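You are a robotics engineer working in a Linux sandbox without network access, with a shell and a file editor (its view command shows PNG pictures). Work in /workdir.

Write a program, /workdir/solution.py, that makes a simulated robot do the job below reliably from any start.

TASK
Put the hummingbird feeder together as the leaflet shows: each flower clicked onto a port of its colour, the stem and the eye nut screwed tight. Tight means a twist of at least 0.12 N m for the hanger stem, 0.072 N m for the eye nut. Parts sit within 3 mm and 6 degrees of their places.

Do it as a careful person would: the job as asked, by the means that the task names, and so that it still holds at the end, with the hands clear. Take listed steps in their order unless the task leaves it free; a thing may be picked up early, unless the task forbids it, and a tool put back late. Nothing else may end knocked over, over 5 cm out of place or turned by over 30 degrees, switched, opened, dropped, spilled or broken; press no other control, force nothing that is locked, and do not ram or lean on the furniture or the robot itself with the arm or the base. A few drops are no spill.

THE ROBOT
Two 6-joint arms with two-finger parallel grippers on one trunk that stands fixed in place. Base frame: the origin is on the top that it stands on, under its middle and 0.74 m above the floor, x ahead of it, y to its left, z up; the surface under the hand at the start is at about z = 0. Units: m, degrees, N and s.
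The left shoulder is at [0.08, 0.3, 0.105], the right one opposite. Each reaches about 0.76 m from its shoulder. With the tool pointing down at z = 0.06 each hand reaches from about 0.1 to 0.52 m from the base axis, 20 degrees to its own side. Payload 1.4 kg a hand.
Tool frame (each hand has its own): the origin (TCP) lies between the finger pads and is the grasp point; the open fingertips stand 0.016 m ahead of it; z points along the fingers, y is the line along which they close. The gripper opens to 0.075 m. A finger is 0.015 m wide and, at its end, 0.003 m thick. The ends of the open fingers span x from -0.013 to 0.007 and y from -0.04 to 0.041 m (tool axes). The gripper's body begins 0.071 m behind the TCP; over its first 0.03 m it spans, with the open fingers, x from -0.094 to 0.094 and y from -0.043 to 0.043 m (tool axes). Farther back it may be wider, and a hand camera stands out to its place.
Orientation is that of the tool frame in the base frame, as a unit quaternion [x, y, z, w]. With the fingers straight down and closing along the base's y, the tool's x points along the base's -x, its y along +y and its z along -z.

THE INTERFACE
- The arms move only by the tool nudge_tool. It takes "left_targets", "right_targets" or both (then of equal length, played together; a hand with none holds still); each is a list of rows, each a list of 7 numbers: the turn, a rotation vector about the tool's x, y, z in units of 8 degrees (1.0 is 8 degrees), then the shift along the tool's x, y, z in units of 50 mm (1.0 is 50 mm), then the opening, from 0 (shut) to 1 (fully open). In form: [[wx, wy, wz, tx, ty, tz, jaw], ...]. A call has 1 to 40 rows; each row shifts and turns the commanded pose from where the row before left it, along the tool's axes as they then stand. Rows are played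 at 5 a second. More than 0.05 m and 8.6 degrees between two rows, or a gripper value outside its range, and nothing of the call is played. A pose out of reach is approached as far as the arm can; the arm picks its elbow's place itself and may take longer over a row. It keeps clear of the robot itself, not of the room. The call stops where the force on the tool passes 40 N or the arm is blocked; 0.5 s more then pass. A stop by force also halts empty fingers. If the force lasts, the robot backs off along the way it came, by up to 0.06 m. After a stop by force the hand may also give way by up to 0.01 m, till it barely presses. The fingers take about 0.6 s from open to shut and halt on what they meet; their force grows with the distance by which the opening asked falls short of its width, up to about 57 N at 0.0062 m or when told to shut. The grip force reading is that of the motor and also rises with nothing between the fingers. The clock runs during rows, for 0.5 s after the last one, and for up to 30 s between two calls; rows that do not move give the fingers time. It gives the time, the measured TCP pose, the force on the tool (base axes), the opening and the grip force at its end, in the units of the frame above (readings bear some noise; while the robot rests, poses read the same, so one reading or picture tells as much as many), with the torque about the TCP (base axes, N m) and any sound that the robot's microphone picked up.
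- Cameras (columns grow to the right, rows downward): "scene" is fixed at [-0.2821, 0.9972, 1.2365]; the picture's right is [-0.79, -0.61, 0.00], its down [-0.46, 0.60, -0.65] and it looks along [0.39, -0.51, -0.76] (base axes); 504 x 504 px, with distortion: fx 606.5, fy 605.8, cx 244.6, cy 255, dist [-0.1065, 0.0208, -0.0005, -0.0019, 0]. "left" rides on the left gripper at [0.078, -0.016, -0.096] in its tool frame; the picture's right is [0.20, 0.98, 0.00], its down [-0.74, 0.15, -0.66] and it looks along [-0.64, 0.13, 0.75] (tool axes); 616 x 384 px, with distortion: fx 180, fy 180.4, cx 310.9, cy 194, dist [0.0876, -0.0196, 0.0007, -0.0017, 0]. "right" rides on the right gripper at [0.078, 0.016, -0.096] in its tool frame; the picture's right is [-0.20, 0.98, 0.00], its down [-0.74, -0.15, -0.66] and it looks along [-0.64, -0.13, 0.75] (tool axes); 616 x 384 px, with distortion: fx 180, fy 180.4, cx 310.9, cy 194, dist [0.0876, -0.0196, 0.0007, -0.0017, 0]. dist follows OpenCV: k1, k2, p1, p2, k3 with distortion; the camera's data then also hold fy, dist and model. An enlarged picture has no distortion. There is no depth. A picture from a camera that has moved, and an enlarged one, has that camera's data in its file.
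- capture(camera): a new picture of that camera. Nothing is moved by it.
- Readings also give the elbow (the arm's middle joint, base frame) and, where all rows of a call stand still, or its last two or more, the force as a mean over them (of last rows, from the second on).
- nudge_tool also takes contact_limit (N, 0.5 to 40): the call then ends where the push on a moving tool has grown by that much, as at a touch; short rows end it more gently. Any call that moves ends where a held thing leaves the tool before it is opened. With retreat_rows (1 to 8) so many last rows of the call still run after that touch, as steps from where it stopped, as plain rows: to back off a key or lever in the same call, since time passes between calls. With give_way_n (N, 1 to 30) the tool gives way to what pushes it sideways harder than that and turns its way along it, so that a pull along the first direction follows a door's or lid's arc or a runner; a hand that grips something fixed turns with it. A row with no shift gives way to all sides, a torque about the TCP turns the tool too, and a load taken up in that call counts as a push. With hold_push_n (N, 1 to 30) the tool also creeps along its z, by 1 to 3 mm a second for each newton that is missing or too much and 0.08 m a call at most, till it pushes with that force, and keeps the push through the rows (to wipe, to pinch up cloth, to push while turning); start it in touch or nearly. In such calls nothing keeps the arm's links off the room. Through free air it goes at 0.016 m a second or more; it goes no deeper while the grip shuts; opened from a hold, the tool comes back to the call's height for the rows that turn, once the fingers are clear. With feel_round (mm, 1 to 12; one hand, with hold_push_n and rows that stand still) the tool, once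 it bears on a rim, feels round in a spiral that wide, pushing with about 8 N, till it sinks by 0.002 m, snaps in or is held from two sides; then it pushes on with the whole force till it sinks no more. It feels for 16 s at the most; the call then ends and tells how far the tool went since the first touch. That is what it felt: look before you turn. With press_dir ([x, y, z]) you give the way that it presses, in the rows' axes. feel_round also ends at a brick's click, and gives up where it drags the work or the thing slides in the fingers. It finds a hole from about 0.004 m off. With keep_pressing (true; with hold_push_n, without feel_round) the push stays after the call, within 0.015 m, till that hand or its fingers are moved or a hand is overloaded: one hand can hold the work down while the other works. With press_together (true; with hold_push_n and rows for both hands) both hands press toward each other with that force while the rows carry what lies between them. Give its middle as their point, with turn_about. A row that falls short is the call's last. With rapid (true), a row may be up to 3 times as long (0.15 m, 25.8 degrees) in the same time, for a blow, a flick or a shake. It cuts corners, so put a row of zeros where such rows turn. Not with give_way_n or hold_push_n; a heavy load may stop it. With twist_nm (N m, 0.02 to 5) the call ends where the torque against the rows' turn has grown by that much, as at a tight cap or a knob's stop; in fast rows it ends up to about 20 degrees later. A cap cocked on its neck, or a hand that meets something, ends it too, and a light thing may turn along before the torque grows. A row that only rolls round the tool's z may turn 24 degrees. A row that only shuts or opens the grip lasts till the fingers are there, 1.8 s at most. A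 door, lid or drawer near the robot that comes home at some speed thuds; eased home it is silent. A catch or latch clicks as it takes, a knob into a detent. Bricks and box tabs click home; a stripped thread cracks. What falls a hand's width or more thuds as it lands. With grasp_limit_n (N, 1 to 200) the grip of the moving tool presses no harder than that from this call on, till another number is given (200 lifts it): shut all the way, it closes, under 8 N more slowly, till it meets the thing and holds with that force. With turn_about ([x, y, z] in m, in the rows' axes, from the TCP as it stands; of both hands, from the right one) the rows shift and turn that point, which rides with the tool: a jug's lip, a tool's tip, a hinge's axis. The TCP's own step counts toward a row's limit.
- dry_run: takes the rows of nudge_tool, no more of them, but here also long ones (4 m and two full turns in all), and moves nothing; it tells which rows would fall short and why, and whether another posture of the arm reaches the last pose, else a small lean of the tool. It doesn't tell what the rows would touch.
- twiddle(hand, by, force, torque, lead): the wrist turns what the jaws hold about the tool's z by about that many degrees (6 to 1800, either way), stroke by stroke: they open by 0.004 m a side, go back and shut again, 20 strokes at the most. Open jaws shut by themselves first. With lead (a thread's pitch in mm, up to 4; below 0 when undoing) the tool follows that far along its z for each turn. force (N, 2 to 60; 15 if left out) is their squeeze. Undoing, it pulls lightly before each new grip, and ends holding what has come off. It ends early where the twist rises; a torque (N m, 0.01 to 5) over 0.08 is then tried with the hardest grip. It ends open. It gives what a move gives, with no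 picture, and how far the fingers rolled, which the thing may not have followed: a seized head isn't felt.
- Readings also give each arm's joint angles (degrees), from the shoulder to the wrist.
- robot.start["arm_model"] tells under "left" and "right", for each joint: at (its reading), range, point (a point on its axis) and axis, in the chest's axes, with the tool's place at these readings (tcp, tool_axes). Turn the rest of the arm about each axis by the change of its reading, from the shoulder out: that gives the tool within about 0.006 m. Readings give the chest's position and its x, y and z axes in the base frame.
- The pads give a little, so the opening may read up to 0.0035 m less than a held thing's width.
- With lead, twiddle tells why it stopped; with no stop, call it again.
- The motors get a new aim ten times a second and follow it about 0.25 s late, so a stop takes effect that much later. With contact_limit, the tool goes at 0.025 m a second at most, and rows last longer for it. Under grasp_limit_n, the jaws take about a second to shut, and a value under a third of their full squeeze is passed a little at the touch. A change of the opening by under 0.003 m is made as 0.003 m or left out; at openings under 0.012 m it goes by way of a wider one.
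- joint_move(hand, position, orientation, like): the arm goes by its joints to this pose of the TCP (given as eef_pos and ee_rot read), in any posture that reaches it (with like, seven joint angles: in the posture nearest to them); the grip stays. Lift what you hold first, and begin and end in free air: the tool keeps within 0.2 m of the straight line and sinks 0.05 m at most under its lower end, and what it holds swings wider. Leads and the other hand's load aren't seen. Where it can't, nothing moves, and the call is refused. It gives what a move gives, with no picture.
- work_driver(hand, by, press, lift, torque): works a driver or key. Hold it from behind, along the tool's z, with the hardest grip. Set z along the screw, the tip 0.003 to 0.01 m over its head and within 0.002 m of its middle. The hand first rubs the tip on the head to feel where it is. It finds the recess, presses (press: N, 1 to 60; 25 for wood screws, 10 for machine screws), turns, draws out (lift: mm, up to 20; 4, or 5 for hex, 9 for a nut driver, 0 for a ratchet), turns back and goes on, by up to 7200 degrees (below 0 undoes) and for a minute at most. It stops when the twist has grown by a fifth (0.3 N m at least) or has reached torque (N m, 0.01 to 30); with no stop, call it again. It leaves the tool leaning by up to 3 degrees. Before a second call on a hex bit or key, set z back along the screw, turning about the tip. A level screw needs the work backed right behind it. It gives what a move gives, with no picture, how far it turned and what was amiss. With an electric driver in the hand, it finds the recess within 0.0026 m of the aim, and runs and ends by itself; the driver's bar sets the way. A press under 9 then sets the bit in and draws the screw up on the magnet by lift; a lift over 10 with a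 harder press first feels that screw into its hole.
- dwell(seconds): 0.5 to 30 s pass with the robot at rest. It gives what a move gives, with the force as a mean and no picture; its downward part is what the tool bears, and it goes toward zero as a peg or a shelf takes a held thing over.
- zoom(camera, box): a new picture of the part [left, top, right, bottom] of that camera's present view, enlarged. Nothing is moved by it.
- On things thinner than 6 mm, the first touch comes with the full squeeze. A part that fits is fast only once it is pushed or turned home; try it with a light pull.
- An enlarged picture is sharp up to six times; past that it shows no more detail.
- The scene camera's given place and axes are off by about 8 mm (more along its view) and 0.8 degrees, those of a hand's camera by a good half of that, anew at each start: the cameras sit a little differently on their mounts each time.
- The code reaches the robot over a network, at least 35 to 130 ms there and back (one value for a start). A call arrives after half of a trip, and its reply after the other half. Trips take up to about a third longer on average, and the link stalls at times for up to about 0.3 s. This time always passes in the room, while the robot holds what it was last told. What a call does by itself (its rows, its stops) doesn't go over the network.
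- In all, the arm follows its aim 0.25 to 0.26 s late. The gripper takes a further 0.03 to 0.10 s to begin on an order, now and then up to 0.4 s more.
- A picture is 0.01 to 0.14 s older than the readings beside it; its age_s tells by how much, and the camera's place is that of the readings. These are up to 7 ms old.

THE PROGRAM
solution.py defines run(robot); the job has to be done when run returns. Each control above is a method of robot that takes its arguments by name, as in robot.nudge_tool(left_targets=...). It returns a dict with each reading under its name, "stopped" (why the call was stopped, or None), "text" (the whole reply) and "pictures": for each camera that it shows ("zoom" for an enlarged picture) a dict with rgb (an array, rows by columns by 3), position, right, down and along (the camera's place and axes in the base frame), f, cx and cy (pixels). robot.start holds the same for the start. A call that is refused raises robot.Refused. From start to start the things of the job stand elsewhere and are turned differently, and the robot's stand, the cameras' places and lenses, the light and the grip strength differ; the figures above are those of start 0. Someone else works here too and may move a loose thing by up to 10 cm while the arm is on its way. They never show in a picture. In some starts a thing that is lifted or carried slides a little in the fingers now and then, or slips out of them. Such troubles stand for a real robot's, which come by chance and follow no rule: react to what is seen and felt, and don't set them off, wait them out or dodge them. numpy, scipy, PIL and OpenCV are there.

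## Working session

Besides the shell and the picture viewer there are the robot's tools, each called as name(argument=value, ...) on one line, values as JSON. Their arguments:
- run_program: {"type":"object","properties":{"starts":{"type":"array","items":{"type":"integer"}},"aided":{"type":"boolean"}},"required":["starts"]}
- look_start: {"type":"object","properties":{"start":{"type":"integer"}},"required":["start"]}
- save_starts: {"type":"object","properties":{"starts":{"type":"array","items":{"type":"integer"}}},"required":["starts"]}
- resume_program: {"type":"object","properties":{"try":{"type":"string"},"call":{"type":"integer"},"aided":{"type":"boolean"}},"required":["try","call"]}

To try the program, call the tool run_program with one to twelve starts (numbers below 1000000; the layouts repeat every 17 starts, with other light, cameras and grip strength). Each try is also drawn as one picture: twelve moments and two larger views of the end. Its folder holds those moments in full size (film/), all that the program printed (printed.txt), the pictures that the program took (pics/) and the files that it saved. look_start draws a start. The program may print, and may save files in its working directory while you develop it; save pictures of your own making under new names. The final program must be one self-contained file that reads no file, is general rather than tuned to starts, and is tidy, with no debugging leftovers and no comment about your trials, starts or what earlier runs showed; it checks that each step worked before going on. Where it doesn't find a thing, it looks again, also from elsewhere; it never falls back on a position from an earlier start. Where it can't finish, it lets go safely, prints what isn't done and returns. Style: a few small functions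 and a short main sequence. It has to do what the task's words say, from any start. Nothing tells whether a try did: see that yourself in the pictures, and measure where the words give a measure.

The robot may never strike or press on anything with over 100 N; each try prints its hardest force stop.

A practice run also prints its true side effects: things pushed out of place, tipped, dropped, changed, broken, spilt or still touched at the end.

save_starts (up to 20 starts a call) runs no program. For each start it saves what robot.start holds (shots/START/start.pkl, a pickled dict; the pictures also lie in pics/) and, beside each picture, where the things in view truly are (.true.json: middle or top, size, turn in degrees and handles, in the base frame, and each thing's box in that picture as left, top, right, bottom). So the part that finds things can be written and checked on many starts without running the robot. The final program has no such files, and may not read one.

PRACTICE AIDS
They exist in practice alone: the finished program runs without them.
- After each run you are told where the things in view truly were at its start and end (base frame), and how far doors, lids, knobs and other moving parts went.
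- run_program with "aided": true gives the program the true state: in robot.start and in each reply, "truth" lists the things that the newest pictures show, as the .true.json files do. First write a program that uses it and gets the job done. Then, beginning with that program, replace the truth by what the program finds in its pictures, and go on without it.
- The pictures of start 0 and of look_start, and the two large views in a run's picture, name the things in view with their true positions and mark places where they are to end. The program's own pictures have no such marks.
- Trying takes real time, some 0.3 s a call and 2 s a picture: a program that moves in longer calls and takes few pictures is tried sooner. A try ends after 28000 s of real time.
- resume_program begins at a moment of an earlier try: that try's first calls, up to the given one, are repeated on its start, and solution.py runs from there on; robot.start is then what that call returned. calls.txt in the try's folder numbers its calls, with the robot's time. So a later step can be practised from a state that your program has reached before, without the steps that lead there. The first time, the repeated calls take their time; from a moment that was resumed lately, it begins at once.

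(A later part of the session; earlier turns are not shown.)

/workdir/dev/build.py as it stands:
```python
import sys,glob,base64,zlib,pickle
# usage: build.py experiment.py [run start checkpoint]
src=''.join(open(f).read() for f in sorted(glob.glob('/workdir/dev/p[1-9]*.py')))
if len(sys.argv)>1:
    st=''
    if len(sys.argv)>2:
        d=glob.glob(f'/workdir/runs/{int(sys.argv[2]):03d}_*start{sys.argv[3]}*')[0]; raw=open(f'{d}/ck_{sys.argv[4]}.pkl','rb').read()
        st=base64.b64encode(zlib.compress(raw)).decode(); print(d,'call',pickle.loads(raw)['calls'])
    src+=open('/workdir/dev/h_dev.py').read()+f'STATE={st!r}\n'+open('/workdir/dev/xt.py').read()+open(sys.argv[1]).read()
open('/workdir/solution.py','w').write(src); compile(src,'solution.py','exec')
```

```bash
cd /workdir/dev; cat p6*.py
```

```text
# ------------------------------------------------------------------- picking


class Hold(NamedTuple):
    width: float  # mm between the fingers
    floor: float  # mm: height of the fingers' ends in the part's frame
    reach: float  # mm along the fingers, from the TCP, at which they pinch
    force: float = 200
    slack: float = 4.5  # mm by which the opening may read less


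class Goal(NamedTuple):
    poses: list  # where a part may be set down
    rise: float = 0.03  # m of free way over them
    lean: float = 48  # degrees by which the tool may lean there
    leeway: float = 5  # mm that the hand needs, at least, between itself and the robot when it takes the part


HOLDS = {"perch ring": Hold(6, 0, 13), "cover": Hold(26, 9, 9), "basin": Hold(6, 68, 8), "yellow flower": Hold(26.5, 2, 12),
         "white flower": Hold(26.5, 2, 12), "sealing ring": Hold(24, 1, 13, 20), "hanger stem": Hold(22, 61, 8),
         "rain guard": Hold(24, 19.5, 12), "ant moat": Hold(56, 10, 8, 25), "eye nut": Hold(26, 1.5, 12),
         "lying nut": Hold(41, 4, 8, slack=19), "tipped nut": Hold(41, 4, 8, slack=19), "lying stem": Hold(22, 4, 8)}
FINGER_ENDS = np.array([[7, 0, 15], [-4, 0, 15], [-12, 0, 3]]) * MM
GAP = 0.014  # by which the open fingers clear a part


def pinch(hold, yaw, lean, at=(0, 0)):
    """The tool's pose in a part's frame for a hold on the vertical through at."""
    R = tool_axes(yaw, lean)
    tip = R @ [0.001, 0, hold.reach * MM]
    return pose([at[0] - tip[0], at[1] - tip[1], hold.floor * MM - (FINGER_ENDS @ R[2]).min()], R)


def grasps(kind):
    """The ways to take a part."""
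    if kind is RING:
        spots = [(a + side, rot(2, a * DEG)[:2, 0] * 0.101) for a in np.add.outer(np.arange(0, 360, 60), (20, 40)).ravel() for side in (90, -90)]
    elif kind is LYING_STEM:
        spots = [(0, (0.057, 0)), (180, (0.057, 0))]
    elif kind in NUTS[1:]:
        spots = [(0, (-0.007, 0)), (180, (-0.007, 0)), (90, (0.0065, 0)), (-90, (0.0065, 0))]
    else:
        spots = [(a, (0, 0)) for a in (range(18, 360, 36) if kind.period == 72 else range(0, 360, 20))]
    return [pinch(HOLDS[kind.name], yaw * DEG, lean * DEG, at) for yaw, at in spots for lean in (*range(-32, 41, 8), 46)]


def opening_for(kind):
    return min(HOLDS[kind.name].width * MM + GAP, FULL_OPENING)


def turned(T, step=20):
    return [T @ pose(R=rot(2, a * DEG)) for a in range(0, 360, step)]


def best_end(scene, arm, part, grip, goal):
    """Cost and pose of the place at which the arm best sets down a part that it holds."""
    tools = np.array(goal.poses) @ inv(grip)
    costs = [awkwardness(scene, arm, T, opening_for(part.kind), goal.rise, ignore=[part, scene.feeder])
             if slant(-T[:3, 2]) < goal.lean * DEG else np.inf for T in tools]
    return min(costs), goal.poses[np.argmin(costs)]


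def plans(scene, part, T, goal):
    """Cost, arm and grasp of the ways that suit both a part lying at T and its goal, the best first."""
    options = list(itertools.product(scene.arms, grasps(part.kind)))
    queue = sorted((awkwardness(scene, arm, T @ grasp, opening_for(part.kind), ignore=[part]) + 3 * scene.setbacks * scene.random.random(), k, False)
                   for k, (arm, grasp) in enumerate(options))
    while queue and queue[0][0] < np.inf:
        cost, k, whole = heapq.heappop(queue)
        arm, grasp = options[k]
        if whole:
            yield cost, arm, grasp
        else:
            heapq.heappush(queue, (cost + best_end(scene, arm, part, inv(grasp), goal)[0], k, True))


def nearest_turn(T, reference):
    """T turned about its z to where it is turned least from the reference."""
    return T @ pose(R=rot(2, heading((inv(T) @ reference)[:, 0])))


def look_at(arm, part, doubt=0.008, picture=None):
    """Correct a part's pose from a close picture, in great doubt also its turn; False if it is not there."""
    picture = picture or arm.photo(part.corners(), doubt)
    guess, tilt = part.rest(), 0.05 if part.askew else 0.01
    spread = (doubt, doubt, doubt / 3, tilt, tilt, 0.3)
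    if doubt > 0.005 and not part.askew:
        guess[2, 3] = np.clip(guess[2, 3], -0.003, 0.003)
    fits = [(*fit(picture, part.kind.shape, guess, spread, doubt), part.kind)]
    if doubt > 0.005 and part.kind.period:
        fits += [(*match(picture, kind, guess, spread, doubt), kind) for kind in (NUTS if part.kind in NUTS else [part.kind])]
    T, _, score, kind = max(fits, key=lambda entry: entry[2])
    if kind in FLOWERS:
        T, _, score = centre_on_dot(picture, upright(T), doubt)
    if score > 0.45:
        part.kind, part.pose = kind, T if kind.period else nearest_turn(T, guess)
    return score > 0.45


def make_sure_of(arm, part, doubt=0.008, picture=None):
    name = part.kind.name
    part.lost = not look_at(arm, part, doubt, picture)
    if part.lost or part.kind.name != name:
        raise Failed("the %s is not as it was left" % name)


def felt(kind):
    """Whether a part is so small that its height is felt rather than seen."""
    return 0 < HOLDS[kind.name].floor < 3


def look_at_held(arm, picture=None, lifted_yet=True):
    """Correct the pose of the held part in the tool's frame, and hide it in the picture; gives the score of the fit.
    Where a small part shows nearer or farther after it was lifted, it has slid up or down in the fingers."""
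    part = arm.held
    part.pose = before = arm.tool() @ arm.grip
    picture = picture or arm.photo(part.corners(), 0.005)
    spread = (0.003, 0.003, 0.0001, 0.003, 0.003, 0.1) if felt(part.kind) else (0.003, 0.003, 0.002, 0.03, 0.03, 0.1)
    if part.kind in FLOWERS:
        T, _, score = centre_on_dot(picture, before, 0.005 if lifted_yet else 0.009)
    else:
        near, far = (fit(picture, part.kind.shape, before, spread, doubt) for doubt in (0.002, 0.005))
        T, _, score = far if far[2] > near[2] + 0.1 else near
    if felt(part.kind) and lifted_yet:
        sight = T[:3, 3] + UP * 0.009 - picture.camera[:3, 3]
        T[:3, 3] += sight * np.dot((before - T)[:2, 3], sight[:2]) / np.dot(sight[:2], sight[:2])
    if score > 0.45:
        part.pose, arm.grip = T, inv(arm.tool()) @ T
    picture.hide(pieces_of(part.kind.shape), part.pose)
    return score


def miss(arm, T):
    """By how much the fingertips lie off their place for the tool pose T."""
    return apply(arm.tool(), FINGERTIPS.mean(0)) - apply(T, FINGERTIPS.mean(0))


def settle(arm, T, tolerance):
    for _ in range(2):
        slide(arm, T)
        if np.linalg.norm(miss(arm, T)) < tolerance:
            break


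def touch_table(arm, part, grasp):
    """Feel with the open fingers how high the table lies, and move the part along the line of sight to that height."""
    sight = part.place - arm.camera()[:3, 3]
    for depth in (0.008, 0.013, 0.018):
        slide(arm, lifted(part.pose @ grasp, -depth), 0.15, touching=True)
        if arm.borne():
            break
    height = apply(arm.tool(), FINGER_ENDS)[:, 2].min()
    if height > (0.01 if arm.borne() else 0.006):
        give_up(arm, part, "is not reached by the fingers")
    part.pose[:3, 3] += sight / sight[2] * (height - part.place[2])


def give_up(arm, part, trouble):
    let_go(arm, opening_for(part.kind), 0.04)
    raise Failed("the %s %s" % (part.kind.name, trouble))


def leeway(scene, arm, T):
    """By how many mm, up to 10, the hand may stray from its way down to T before the robot holds it back; below 0 if it is not let there."""
    ways = [arm.joints(pose(spot) @ T) for radius in (0, 5, 10) for height in (40, 16, -4) for spot in circle(radius, height, n=4 if radius else 1)]
    ways = list(itertools.takewhile(lambda q: joint_margin(q) > -5, ways))
    for route in itertools.islice(routes(scene, arm, ways[0], 0.025), 0, 12, 3):
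        path = sketch(arm, route, 13)
        reached = arm.allowed([*path, *ways]) - len(path)
        if reached >= -1:
            return np.interp(reached, (0, 3, 15, 27), (-10, 0, 5, 10))
    return -10


def choose_grasp(scene, part, goal):
    """The arm and grasp that suit best, counting against each how little leeway it has; None if none has enough."""
    best, choice = np.inf, None
    for cost, arm, grasp in itertools.islice(plans(scene, part, part.pose, goal), 80):
        if cost + 1 > best:
            break
        park(scene, scene.other(arm))
        arm.opening = opening_for(part.kind)
        spare = leeway(scene, arm, part.pose @ grasp)
        cost += 1.2 * (10 - spare)
        if spare >= goal.leeway and cost < best:
            best, choice = cost, (arm, grasp)
    return choice


def reach_for(scene, part, goal):
    """Bring the open fingers just over a part; gives the arm and the grasp, or None if none suits the goal."""
    planned, choice = part.pose, choose_grasp(scene, part, goal)
    if not choice:
        return None
    arm, grasp = choice
    travel(scene, arm, arm.reach(part.pose @ lifted(grasp, 0.04)))
    make_sure_of(arm, part)
    if slant(part.pose[:3, 0], planned[:3, 0]) > 20 * DEG:
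        return reach_for(scene, part, goal)
    settle(arm, part.rest() @ lifted(grasp, 0.016), 0.003)
    make_sure_of(arm, part, 0.004)
    part.pose = part.rest()
    if apart(miss(arm, part.pose @ grasp), (0, 0)) > 0.003:
        slide(arm, part.pose @ lifted(grasp, 0.016))
    return arm, grasp


def pick(scene, part, goal):
    """Take a part so that it can be set down at its goal; gives the arm that holds it, or None if there is no such way."""
    hold, choice = HOLDS[part.kind.name], reach_for(scene, part, goal)
    if not choice:
        return None
    arm, grasp = choice
    if felt(part.kind):
        touch_table(arm, part, grasp)
    settle(arm, part.pose @ grasp, 0.0012)
    set_jaws(arm, 0, grasp_limit_n=hold.force)
    if not -hold.slack < arm.width / MM - hold.width < 3:
        give_up(arm, part, "was not caught")
    arm.held, arm.held_width, part.source = part, arm.width, part.pose
    arm.grip = arm.first_grip = inv(arm.tool()) @ part.pose
    if felt(part.kind):
        look_at_held(arm, lifted_yet=False)
    slide(arm, lifted(arm.tool(), 0.01 if part is scene.feeder else 0.09 if part.askew else 0.03))
    part.askew = False
    if part is not scene.feeder:
        look_at_held(arm)
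    return arm


def let_go(arm, opening, rise):
    arm.held = None
    set_jaws(arm, opening)
    slide(arm, lifted(arm.tool(), rise))


def free_spot(scene, part, near):
    """A pose on the table, as near to a place as leaves room round the part."""
    spots = near[:2] + np.mgrid[-0.2:0.2:0.01, -0.2:0.2:0.01].reshape(2, -1).T
    spots = np.insert(spots, 2, 0, axis=1)
    room = scene.room(spots, [other for other in scene.parts if other is not part]) - part.radius
    return pose(spots[np.argmin(np.linalg.norm(spots[:, :2] - near[:2], axis=1) + np.interp(room, (-0.1, 0.005, 0.01, 0.04), (9, 1, 0.1, 0)))])


def handy_spots(scene, part):
    """A free spot in front of each arm."""
    return [free_spot(scene, part, arm_base(hand) + (0.28, 0, 0)) for hand in SIDE]


def put_down(scene, arm, goal):
    """Set the held part on the table; a nut that is set down steeply rights itself."""
    part = arm.held
    cost, spot = best_end(scene, arm, part, arm.grip, goal)
    if cost == np.inf:
        raise Failed("no place for the " + part.kind.name)
    travel(scene, arm, arm.reach(lifted(spot, 0.01 if part is scene.feeder else 0.03) @ inv(arm.grip)), 0.6)
    slide(arm, lifted(spot, -0.004) @ inv(arm.grip), 0.15, touching=True)
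    part.pose = arm.tool() @ arm.grip
    if slant(spot[:3, 2]) > 45 * DEG:
        part.kind, part.pose = part.kind.standing[0], part.pose @ part.kind.standing[1]
    part.pose = grounded(part.pose)
    let_go(arm, opening_for(part.kind), 0.04)
    make_sure_of(arm, part)


def relay(scene, part, goal):
    """Lay a part down where it can well be picked for its goal, or else where both arms reach it."""
    spots = [T for spot in handy_spots(scene, part) for T in turned(spot, 30 if part.kind.period == 360 else 360)]
    costs = [next(map(first, plans(scene, part, T, goal)), 99) for T in spots]
    good = [U for T, cost in zip(spots, costs) if cost < min(costs) + 3 for U in turned(T, part.kind.period or 20)]
    for poses in (good, turned(free_spot(scene, part, np.array([0.3, 0])))):
        stop = Goal(poses, leeway=-5)
        arm = pick(scene, part, stop)
        if arm:
            return put_down(scene, arm, stop)
    raise Failed("no way to take the " + part.kind.name)


def fetch(scene, part, goal):
    """Pick a part for its goal; where it lies badly for that, first lay it down better."""
    for _ in range(3):
        arm = pick(scene, part, goal)
        if arm:
            return arm
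        relay(scene, part, goal)
    raise Failed("no way to bring the " + part.kind.name)


def stand_up(scene, part):
    """Set the stem upright, or the nut so steeply that it falls upright."""
    if part.kind is LYING_STEM:
        steep, lean = inv(part.kind.standing[1]), 62
    else:
        height, angle = {"lying nut": (11, 56), "tipped nut": (16, 74)}[part.kind.name]
        steep, lean = pose(UP * height * MM, rot(1, -angle * DEG)), 44
    goal = Goal([T @ steep for spot in handy_spots(scene, part) for T in turned(spot)], lean=lean)
    put_down(scene, fetch(scene, part, goal), goal)
```

```bash
cd /workdir/dev; cat p7*.py p8*.py; cat h_dev.py xall.py
```

```text
# ------------------------------------------------------------------ mounting


class Mount(NamedTuple):
    seat: float  # mm: the height in the feeder's frame at which the mouth of the part's hole ends up
    pin: float  # mm: the top of what the part goes over
    lean: float = 20  # degrees by which the tool may lean; beyond that the camera judges a small part's place badly
    thread: float = 0  # mm of the way that are screwed
    mouth: float = 0  # mm: the height of the mouth in the part's frame
    fall: float = 3  # mm that it slides on by itself when it is let go

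    @property
    def entry(self):
        return (self.pin - self.seat) * MM

    @property
    def hover(self):
        """The height over the seat at which the part passes over the pin."""
        return self.entry + (self.mouth + 13) * MM


MOUNTS = {"perch ring": Mount(30.3, 42.5, 44), "cover": Mount(42, 84, 44, fall=6), "yellow flower": Mount(48, 56), "white flower": Mount(48, 56),
          "sealing ring": Mount(64, 84, fall=12), "hanger stem": Mount(71.5, 84, 44, thread=4.4),
          "rain guard": Mount(141.5, 192.5, 44, mouth=14, fall=8), "ant moat": Mount(155.5, 192.5, 44, fall=8),
          "eye nut": Mount(181.5, 192.5, 44, thread=4.4)}
SCREW_HOLDS = {"hanger stem": Hold(22, 63, 8), "eye nut": Hold(26, 5, 12)}
TAPS = np.mgrid[-4.5:4.6:0.25, -3:3.1:0.25].reshape(2, -1).T * MM  # where a pin may be, from where it is seen
TIGHT = 0.25  # N m as read, of which less than 0.1 is the wrist's friction


def mount_of(arm):
    return MOUNTS[arm.held.kind.name]


def mouth(arm):
    """The pose of the mouth of the held part's hole in the tool's frame, with its x the way that the camera looks."""
    return nearest_turn(arm.grip @ pose(UP * mount_of(arm).mouth * MM), pose(R=TOOL_DOWN))


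def offset(scene, arm, seat):
    """Where the held part's mouth is, seen from a seat."""
    return (inv(scene.feeder.pose @ seat) @ arm.tool() @ mouth(arm))[:3, 3]


def over(scene, arm, seat, height):
    """The tool pose that holds the part over a seat."""
    return scene.feeder.pose @ seat @ pose(UP * height) @ inv(mouth(arm))


def photo_of_both(scene, arm, doubt):
    arm.held.pose = arm.tool() @ arm.grip
    picture = arm.photo(np.vstack([arm.held.corners(), scene.feeder.corners()]), doubt)
    look_at_held(arm, picture)
    return picture


def goal_on_feeder(scene, kind):
    way = MOUNTS[kind.name]
    places = [PORTS[k][1] for k in scene.free_ports if PORTS[k][0] + " flower" == kind.name] or [(0, 0)]
    poses = [T for at in places for T in turned(scene.feeder.pose @ pose(np.r_[at, way.seat - way.mouth] * MM))]
    return Goal(poses, way.hover, way.lean)


def bring(scene, arm):
    """Carry the held part to where the camera sees both it and the feeder; gives its seat in the feeder's frame."""
    part, way = arm.held, mount_of(arm)
    cost, T = best_end(scene, arm, part, arm.grip, goal_on_feeder(scene, part.kind))
    if cost == np.inf:
        raise Failed("the %s does not reach the feeder" % part.kind.name)
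    seat = inv(scene.feeder.pose) @ T @ inv(arm.grip) @ mouth(arm)
    above = over(scene, arm, seat, way.hover)
    aside = 1.4 * part.radius * (part.kind in (COVER, GUARD, MOAT))
    views = [pose(side * share * aside * unit(above[:3, 1] * (1, 1, 0))) @ above for share in (1, 0.5, 0) for side in (1, -1)]
    costs = [awkwardness(scene, arm, T, arm.width, 0, part_spheres(part.kind, arm.grip)) + k // 2 * 10 for k, T in enumerate(views)]
    travel(scene, arm, arm.reach(views[np.argmin(costs)] if min(costs) < np.inf else above), 0.7)
    picture = photo_of_both(scene, arm, 0.01)
    make_sure_of(arm, scene.feeder, 0.01, picture)
    if part.kind is COVER:
        centre_on_pin(scene.feeder, picture)
    if aside:
        slide(arm, over(scene, arm, seat, way.hover - 0.003))
    return seat


def centre_on_pin(feeder, picture):
    """The perch ring has play on the basin, and is all that shows under the cover: note how it lies from the pin."""
    (colour, ring), *basin = feeder.kind.shape
    T = fit(picture, basin, feeder.pose, IN_PLANE, 0.003)[0]
    feeder.kind, feeder.pose = replace(feeder.kind, shape=[(colour, moved(inv(T) @ feeder.pose, ring)), *basin]), T


def align(scene, arm, seat):
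    """Come to just over the pin, every joint turning one way only."""
    def short_of_it(share):
        return arm.reach(over(scene, arm, seat, mount_of(arm).entry + 0.002)) - share * RUN_UP

    for tolerance in (0.0008, 0.001, 0.0013, 0.0016):
        sweep({arm: [short_of_it(1)]}, 0.3)
        sweep({arm: [arm.q + ONWARD * np.maximum(ONWARD * (short_of_it(0.6) - arm.q), 0.25 * DEG)]}, 0.2)
        for share, doubt in ((0.3, 0.004), (0.1, 0.002), (0, None)):
            if doubt:
                make_sure_of(arm, scene.feeder, doubt, photo_of_both(scene, arm, 0.004))
            creep(arm, arm.tool(short_of_it(share)), mouth(arm)[:3, 3])
        if apart(offset(scene, arm, seat), (0, 0)) < tolerance:
            break


def click(scene, arm, seat):
    """Push a flower harder and harder until its snap is heard; False if it stays on top of the port."""
    height = offset(scene, arm, seat)[2]
    for push in (9, 16, 23, 29):
        heard = "snap" in press(arm, push)["text"]
        if heard or height - offset(scene, arm, seat)[2] < 0.0002 * push:
            break
    press(arm, 0)
    if push > 16 and not heard:
        slide(arm, lifted(arm.tool(), 0.02))
        raise Failed("the flower does not click on")
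    return heard


def sink(scene, arm, seat):
    """Lower a part that has found its pin; False unless it then stands where it may be let go."""
    way = mount_of(arm)
    if offset(scene, arm, seat)[2] > way.entry - 0.0035 and not arm.borne():
        creep(arm, over(scene, arm, seat, way.entry - 0.01), mouth(arm)[:3, 3], touching=True)
    if offset(scene, arm, seat)[2] < way.entry - 0.0035:
        slide(arm, over(scene, arm, seat @ pose(offset(scene, arm, seat) * (1, 1, 0)), way.thread * MM - 0.005), 0.15, touching=True)
    height = offset(scene, arm, seat)[2] / MM - way.thread
    return height < way.fall and (height > -3 or arm.borne())


def tap(scene, arm, seat):
    """Try to bring the held part down the pin; gives None, or else where it came to rest, seen from the pin's top."""
    way, bring_down = mount_of(arm), click if arm.held.kind in FLOWERS else sink
    align(scene, arm, seat)
    if slant(arm.grip[:3, 2], arm.first_grip[:3, 2]) > 4 * DEG:
        slide(arm, lifted(arm.tool(), 0.015))
        raise Failed("the %s has turned in the fingers" % arm.held.kind.name)
    creep(arm, over(scene, arm, seat, way.entry - 0.007), mouth(arm)[:3, 3], touching=True)
    rest = offset(scene, arm, seat) - UP * way.entry
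    if bring_down(scene, arm, seat):
        return None
    slide(arm, lifted(arm.tool(), way.entry + 0.008 - offset(scene, arm, seat)[2]))
    return rest


def set_on(scene, arm, seat):
    """Find the pin by light taps, each where it is most likely to be. The first tells how far along the line of sight it lies."""
    def near(spot, spread):
        return np.exp(-0.5 * (((TAPS - spot[:2]) / MM / spread) ** 2).sum(1))

    spot, rest = np.zeros(3), tap(scene, arm, seat)
    if rest is None:
        return
    sight = apply(scene.feeder.pose @ seat, UP * mount_of(arm).entry) - arm.camera()[:3, 3]
    shift = (scene.feeder.pose @ seat)[:3, :3].T @ sight / sight[2] * np.clip(rest[2], -0.002, 0.003)
    odds = near(spot, (1.8, 0.9)) * near(shift, 2)
    for _ in range(10):
        odds *= 1 - 0.8 * np.max([near(passed, 0.9) for passed in np.linspace(spot, spot + rest, 5)], axis=0)
        spot = np.r_[TAPS[odds.argmax()], shift[2]]
        rest = tap(scene, arm, seat @ pose(spot))
        if rest is None:
            return
    slide(arm, over(scene, arm, seat, mount_of(arm).hover))
    raise Failed("the %s does not go on" % arm.held.kind.name)


def grown(feeder, kind, T):
    """What the feeder looks like with a part of a kind at T. It may turn along with the screws, so from then on only round things count."""
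    way, shape = MOUNTS[kind.name], [(colour, moved(T, pieces)) for colour, pieces in kind.shape]
    body = feeder.body + [(radius + apart(T[:3, 3], (0, 0)) / MM, bottom + T[2, 3] / MM, top + T[2, 3] / MM) for radius, bottom, top in kind.body]
    if kind in (COVER, SEAL, GUARD, MOAT):
        shape.append(("yellow", [lathe((2.8, np.vstack(pieces_of(shape))[:, 2].max() / MM), (2.8, way.pin))]))
    if kind is RING:
        return replace(feeder, shape=[*shape, ("white", [lathe((74.4, 41.1), (74.4, 42.5), n=96)]), feeder.shape[1]], body=body)
    if kind is COVER:
        return Kind(feeder.name, [shape[0], ("", feeder.shape[0][1]), *shape[1:]], body, ("red", 45, 0, 77, 50), 120)
    if kind is STEM:
        feeder = replace(feeder, shape=[entry for entry in feeder.shape if apart(entry[1][0].mean(0), (0, 0)) < 0.01], period=0)
    if kind is NUT:
        shape = [("", [lathe((13, way.seat), (13, way.seat + 45))])]
    return replace(feeder, shape=feeder.shape + shape, body=body)


def add_to_feeder(scene, part, T):
    feeder = scene.feeder
    if part.kind is COVER:
        feeder.pose, T = feeder.pose @ pose(R=T[:3, :3]), pose(T[:3, 3])
    feeder.kind = grown(feeder.kind, part.kind, T)
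    scene.free_ports = [k for k in scene.free_ports if apart(PORTS[k][1] * MM, T[:3, 3]) > 0.01]
    scene.parts.remove(part)


def mount(scene, kind):
    """Put a part of a kind onto the feeder, and see that it stays there."""
    feeder, way = scene.feeder, MOUNTS[kind.name]
    for part in scene.parts:
        if part.kind.standing[0] is kind:
            stand_up(scene, part)
    part = min(scene.of(kind), key=lambda part: apart(part.place, feeder.place))
    arm = fetch(scene, part, goal_on_feeder(scene, kind))
    seat = bring(scene, arm)
    set_on(scene, arm, seat)
    T = nearest_turn(lifted(seat, -way.mouth * MM), inv(feeder.pose) @ arm.tool() @ arm.grip)
    let_go(arm, opening_for(kind), min(way.hover, 0.04))
    part.pose = feeder.pose @ lifted(T, way.thread * MM)
    picture = arm.photo(np.vstack([part.corners(), feeder.corners()]), 0.005)
    make_sure_of(arm, part, 0.005, picture)
    add_to_feeder(scene, part, T)
    look_at(arm, feeder, 0.005, picture)


def centre_feeder(scene):
    """Move the feeder to where both hands reach all of it."""
    spot = free_spot(scene, scene.feeder, np.array([0.24, 0.02]))
    if apart(scene.feeder.place, spot[:3, 3]) > 0.04:
        goal = Goal(turned(spot))
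        put_down(scene, fetch(scene, scene.feeder, goal), goal)


def widest_stroke(scene, axis, hold):
    """The arm and its grips on the axis, from first to last, that turn a screw farthest at a time."""
    options = []
    for arm, lean in itertools.product(scene.arms, (8, 16, 24, 32)):
        grips = [pinch(hold, bearing(arm.hand, axis[:3, 3]) + a * DEG, lean * DEG) for a in range(85, -86, -10)]
        grips = [grip for grip in grips if awkwardness(scene, arm, axis @ grip, 0.04, 0.008, ignore=[scene.feeder]) < np.inf]
        options.append((lean / 6 - len(grips), arm, grips))
    return min(options, key=first)[1:]


def twist(arm, postures, push):
    """Turn through the postures under a push that keeps the feeder from turning along; True once the screw is tight."""
    for chunk in np.array_split(postures, 3):
        torque = play({arm: [*chunk, chunk[-1]]}, True, push, rapid=True)[arm.hand + "_torque"][2]
        if torque > TIGHT:
            break
    press(arm, 0)
    return torque > TIGHT


def screw(scene, kind):
    """Screw a part that sits on its thread tight, stroke by stroke."""
    feeder, hold, seat = scene.feeder, SCREW_HOLDS[kind.name], UP * MOUNTS[kind.name].seat * MM
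    arm, grips = widest_stroke(scene, pose(apply(feeder.pose, seat)), hold)
    if len(grips) < 5:
        raise Failed("the %s is out of reach" % kind.name)
    park(scene, scene.other(arm))
    arm.opening = FULL_OPENING
    travel(scene, arm, arm.joints(pose(apply(feeder.pose, seat)) @ grips[0]), 0.7)
    make_sure_of(arm, feeder, 0.01)
    tight = False
    for turns in np.arange(0, 7, (len(grips) - 1) / 36):
        postures = [arm.reach(pose(apply(feeder.pose, seat)) @ grip) for grip in grips]
        sweep({arm: postures[:1]}, 0.3)
        set_jaws(arm, 0, grasp_limit_n=200)
        if not -hold.slack < arm.width / MM - hold.width < 3:
            break
        expected, tight = tight or turns > 3, twist(arm, postures, 5 if turns < 5 else 8)
        if tight and expected:
            return set_jaws(arm, FULL_OPENING)
        set_jaws(arm, hold.width * MM + GAP)
        sweep({arm: postures[::-1]})
        look_at(arm, feeder, 0.006)
    set_jaws(arm, FULL_OPENING)
    raise Failed("the %s does not come tight" % kind.name)


# ---------------------------------------------------------------------- main


def free_hands(scene):
    """Lay down whatever is held, near the arm's middle or where it came from."""
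    for arm in scene.arms:
        if arm.held:
            spots = [free_spot(scene, arm.held, arm.held.source[:3, 3])] + handy_spots(scene, arm.held)
            put_down(scene, arm, Goal([T for spot in spots[:1 if arm.held is scene.feeder else 3] for T in turned(spot)]))


def persist(scene, step, *details):
    """Do a step; after a failure, free the hands, find what went astray and try again."""
    for setbacks in range(7):
        scene.setbacks = setbacks
        try:
            free_hands(scene)
            for part in scene.parts:
                if part.lost:
                    search(scene, part)
            return step(scene, *details)
        except Failed as failure:
            trouble = failure
    raise trouble


def withdraw(scene):
    for arm in scene.arms:
        park(scene, arm)


STEPS = [(mount, RING), (mount, COVER), (centre_feeder,), *[(mount, YELLOW)] * 3, *[(mount, WHITE)] * 3, (mount, SEAL),
         (mount, STEM), (screw, STEM), (mount, GUARD), (mount, MOAT), (mount, NUT), (screw, NUT), (withdraw,)]


def run(robot):
    scene, steps = Scene(robot), list(STEPS)
    try:
        survey(scene)
        while steps:
            persist(scene, *steps[0])
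            steps.pop(0)
        print("The feeder is put together.")
    except (Failed, robot.Refused) as failure:
        print("Stopped: %s. Not done: %s." % (failure, ", ".join(step.__name__ + " " + kind[0].name for step, *kind in steps if kind)))
        with contextlib.suppress(Failed, robot.Refused):
            free_hands(scene)
            withdraw(scene)


# ===================================================================== dev hooks
import pickle, base64, zlib, traceback, time as _time
np.set_printoptions(precision=1, suppress=True, linewidth=200)
DEV = dict(calls=0, shots=[], log=[], t=0, quiet=True, names={})
T0 = _time.time(); MAXT = 2200
def say(*a):
    with open('log.txt', 'a') as f: print('[%d %.0fs]' % (DEV['calls'], DEV['t']), *a, file=f)
def mm(v): return np.round(np.asarray(v) * 1e3, 1)
def show(e): return '%s %s' % (mm(e[:3]), np.round(e[3:] / DEG, 1))
def extra(r): return ' | '.join(l for l in r['text'].split('\n') if not l.startswith(('left_', 'right_', 'chest', 'head', 'time', 'left joints', 'right joints')) and 'stops so far' not in l)
class Proxy:
    def __init__(s, robot): s._r, s.start, s.Refused = robot, robot.start, robot.Refused
    def __getattr__(s, name):
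        f = getattr(s._r, name)
        def call(**k):
            DEV['calls'] += 1; r = f(**k); DEV['t'] = r.get('time_s', DEV['t'])
            DEV['dry'] = r['text']
            if DEV['t'] > MAXT: raise RuntimeError('too long')
            if name not in ('zoom', 'dry_run'):
                DEV['log'].append(dict(n=DEV['calls'], name=name, args=k, r={a: b for a, b in r.items() if a not in ('pictures', 'text', 'truth')}, aims={a.hand: (a.aim, a.way) for a in DEV['scene'].arms}))
                if extra(r) or r['stopped']: say('  ~', name, r['stopped'], extra(r)[:400])
            return r
        return call
_photo = Arm.photo
def photo(s, *a, **k):
    p = _photo(s, *a, **k); p.n = DEV['calls']; p.fits = []
    DEV['shots'].append(dict(n=p.n, f=p.f, cx=p.centre[0], cy=p.centre[1], camera=p.camera, hand=p.hand, q=p.q, fits=p.fits, width=s.width)); return p
Arm.photo = photo
_fit = fit
def fit(picture, shape, guess, spread, doubt=0.008):
    r = _fit(picture, shape, guess, spread, doubt)
    if not DEV['quiet'] and hasattr(picture, 'fits'):
        name = 'basin' if shape is DEV['scene'].feeder.kind.shape else next((k.name for k in list(globals().values())+NUTS if isinstance(k, Kind) and k.shape is shape), shape[0][0])
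        if any(f[0] == name and f[3] > r[2] for f in picture.fits): return r
        picture.fits[:] = [f for f in picture.fits if f[0] != name] + [(name, shape, r[0], r[2], guess, spread, doubt, r[1], zlib.compress(np.packbits(picture.screen).tobytes()))]
    return r
def kinds(): return {k.name: k for k in list(globals().values()) if isinstance(k, Kind)}
def checkpoint(scene, tag, note=''):
    parts = scene.parts; K = kinds()
    ref = lambda p: None if p is None else parts.index(p)
    st = dict(leaflet=scene.leaflet, parts=[{**vars(p), 'kind': p.kind.name if K.get(p.kind.name) is p.kind else next((i for i,k in enumerate(NUTS[1:]) if k is p.kind),tuple(vars(p.kind).values()))} for p in parts], calls=DEV['calls'], feeder=ref(scene.feeder),
              extra={k: v for k, v in vars(scene).items() if k not in ('robot', 'parts', 'leaflet', 'left', 'right', 'arms', 'feeder')},
              arms=[{**{k: v for k, v in vars(a).items() if k not in ('robot', 'reply')}, 'held': ref(a.held)} for a in scene.arms])
    pickle.dump(st, open('ck_%s.pkl' % tag, 'wb')); DEV['ck'] = tag; dump(); say('CK', tag, note, 'real %.0f cpu %.0f' % (_time.time() - T0, _time.process_time()))
def restore(scene):
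    st = pickle.load(open('/workdir/dev/state.pkl', 'rb')) if STATE == 'file' else pickle.loads(zlib.decompress(base64.b64decode(STATE)))
    scene.leaflet = st['leaflet']; DEV['calls'] = st['calls']; vars(scene).update(st['extra'])
    for d in st['parts']:
        p = Part(None, None); vars(p).update(d); p.kind = kinds()[d['kind']] if isinstance(d['kind'], str) else NUTS[1+d['kind']] if isinstance(d['kind'], int) else Kind(*d['kind']); scene.parts.append(p)
    scene.feeder = scene.parts[st['feeder']] if 'feeder' in st else scene.of(BASIN)[0]
    for a, d in zip(scene.arms, st['arms']):
        vars(a).update(d); a.held = None if d['held'] is None else scene.parts[d['held']]
def dump():
    pickle.dump(dict(shots=DEV['shots'], log=DEV['log'], errors={a.hand: a.errors for a in DEV['scene'].arms}), open('dev.pkl', 'wb'))
def dev_run(robot, body):
    scene = DEV['scene'] = Scene(Proxy(robot))
    try:
        if STATE: restore(scene)
        body(scene)
    except Exception:
        say(traceback.format_exc()[-1500:]); print(traceback.format_exc()[-200:])
    finally:
        import resource; print('last CK', DEV.get('ck'), 'fails', DEV.get('fails', 0), 'real %.0f cpu %.0f rss %d' % (_time.time() - T0, _time.process_time(), resource.getrusage(0).ru_maxrss / 1024))
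        dump()
def traced(name, after=None):
    f = globals()[name]
    def g(*a, **k):
        r = f(*a, **k)
        if after: after(r, *a, **k)
        return r
    globals()[name] = g
def tipx(arm, T): return show(pose_error(arm.tool(), T))
V=2; MAXFAIL=12
def body(scene):
    survey(scene); say('survey',[(p.kind.name[:6],*np.int32(p.place[:2]*1e3).tolist()) for p in scene.parts]); checkpoint(scene,'0')
    steps(scene)
```

```bash
cd /workdir/dev; mkdir -p bak12; cp p[1-9]*.py bak12/; python3 build.py; python3 -m pyflakes /workdir/solution.py 2>&1 | head; cat xt.py | head -70; nproc; (time timeout 560 python3 t67.py 0 5 9 14) 2>&1 | tail -20
```

```text
python3.13: No module named pyflakes
def tipx(arm, T): return show(pose_error(arm.tool(), T))
V=1
traced('slide',lambda r,arm,T,*a,**k: (V>2 and say('slide',mm(miss(arm,T)),'F',arm.reply[arm.hand+'_contact_force']), k.get('touching') and rep('slid',arm)))
traced('travel',lambda r,scene,arm,goal,*a,**k: V>1 and say('travel',arm.hand,np.round(goal/DEG),'lean %.0f'%(slant(-arm.tool()[:3,2])/DEG)))
traced('look_at',lambda r,arm,part,*a,**k: (V>1 or not r) and say('look',part.kind.name,r,mm(part.place),'tilt',mm(part.pose[:2,2])*.0573))
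traced('look_at_held',lambda r,arm,*a,**k: (V>1 or r<.6) and say('held %.2f'%r,'width',mm(arm.width),mm(arm.grip[:3,3]),'tilt',mm((arm.tool()@arm.grip)[:2,2])*.0573))
def rep(t,arm):
    if 'seat' not in DEV or not arm.held: return
    r=arm.reply; h=arm.hand; P=inv(DEV['scene'].feeder.pose@DEV['seat'])@arm.tool()@mouth(arm)
    say(t,mm(P[:3,3]),'tilt',mm(P[:2,2])*.0573,'F',r[h+'_contact_force'])
traced('bring',lambda r,scene,arm,*a: (DEV.update(seat=r), V>0 and say('bring',arm.hand,np.round(arm.q/DEG),'lean %.0f'%(slant(-arm.tool()[:3,2])/DEG),'w',mm(arm.width))))
traced('creep',lambda r,arm,T,p,touching=False: (V>1 or touching) and V>0 and rep('tap' if touching else 'creep',arm))
traced('align',lambda r,scene,arm,seat: V>0 and rep('aligned',arm))
traced('press',lambda r,arm,b: V>0 and b>0 and rep('press %d'%b,arm))
traced('click',lambda r,scene,arm,seat: V>0 and rep('click %s'%r,arm))
traced('twist',lambda r,arm,p,push: (V>1 or r) and say('twist',r,len(p),[l['r'][arm.hand+'_torque'][2] for l in DEV['log'][-4:-1]],arm.reply[arm.hand+'_torque'][2],mm(arm.tool()[2,3])))
traced('pick',lambda r,scene,part,*a: say('no direct pick') if r is None else say('picked',part.kind.name,r.hand,mm(part.source[:2,3]),'lean %.0f'%(slant(-r.tool()[:3,2])/DEG)))
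traced('touch_table',lambda r,arm,part,g: say('felt',mm(part.place),arm.reply[arm.hand+'_contact_force'][2]))
traced('put_down',lambda r,*a: say('put down'))
_mba=Arm.allowed
def _mb(s,P):
    r=_mba(s,P)
    if r<len(P) and sys._getframe(1).f_code.co_name!='leeway': say('GUARDED',s.hand,r,len(P),np.round(P[-1]/DEG),re.sub(r'row [\d, ]+ \(','(',DEV['dry'])[:110])
    return r
Arm.allowed=_mb
import sys
LW=[]
traced('leeway',lambda r,scene,arm,T: LW.append('%s%.0f:%.1f'%(arm.hand[0],slant(-T[:3,2])/DEG,r)))
traced('choose_grasp',lambda r,scene,part,goal: (say('grasp',r and r[0].hand,r and np.round(r[0].joints(part.pose@r[1])/DEG),len(LW),*LW),LW.clear()))
traced('tap',lambda r,*a: r is not None and say('rest',mm(r)))
traced('search',lambda r,scene,part: say('FOUND',part.kind.name,mm(part.place)))
_Fi=Failed.__init__
def _fi(s,*a):
    _Fi(s,*a); say('FAILED:',*a); DEV['fails']=DEV.get('fails',0)+1
    if DEV['fails']>MAXFAIL: raise RuntimeError('too many failures')
MAXFAIL=4
Failed.__init__=_fi
def steps(scene,a=0,b=99):
    DEV['quiet']=False
    for k,st in enumerate(STEPS):
        if a<=k<b:
            persist(scene,*st); DEV.pop('seat',None); checkpoint(scene,str(k+1),st[0].__name__+' '+(st[1].name if st[1:] else ''))
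def run(robot): dev_run(robot,body)
2
0 13s [np.float64(186.68468178921017), np.float64(1.5136821770019093), 60]
5 12s [np.float64(186.68468178921017), np.float64(1.5460505898151007), 110]
9 10s [np.float64(234.41475977934246), np.float64(1.5460505898151007), 161]
14 14s [np.float64(336.79121270024314), np.float64(1.7432461579754723), 212]

real	0m49.145s
user	0m48.282s
sys	0m0.258s
```

```bash
cd /workdir/dev; python3 build.py xall.py
```

```text
(no output)
```

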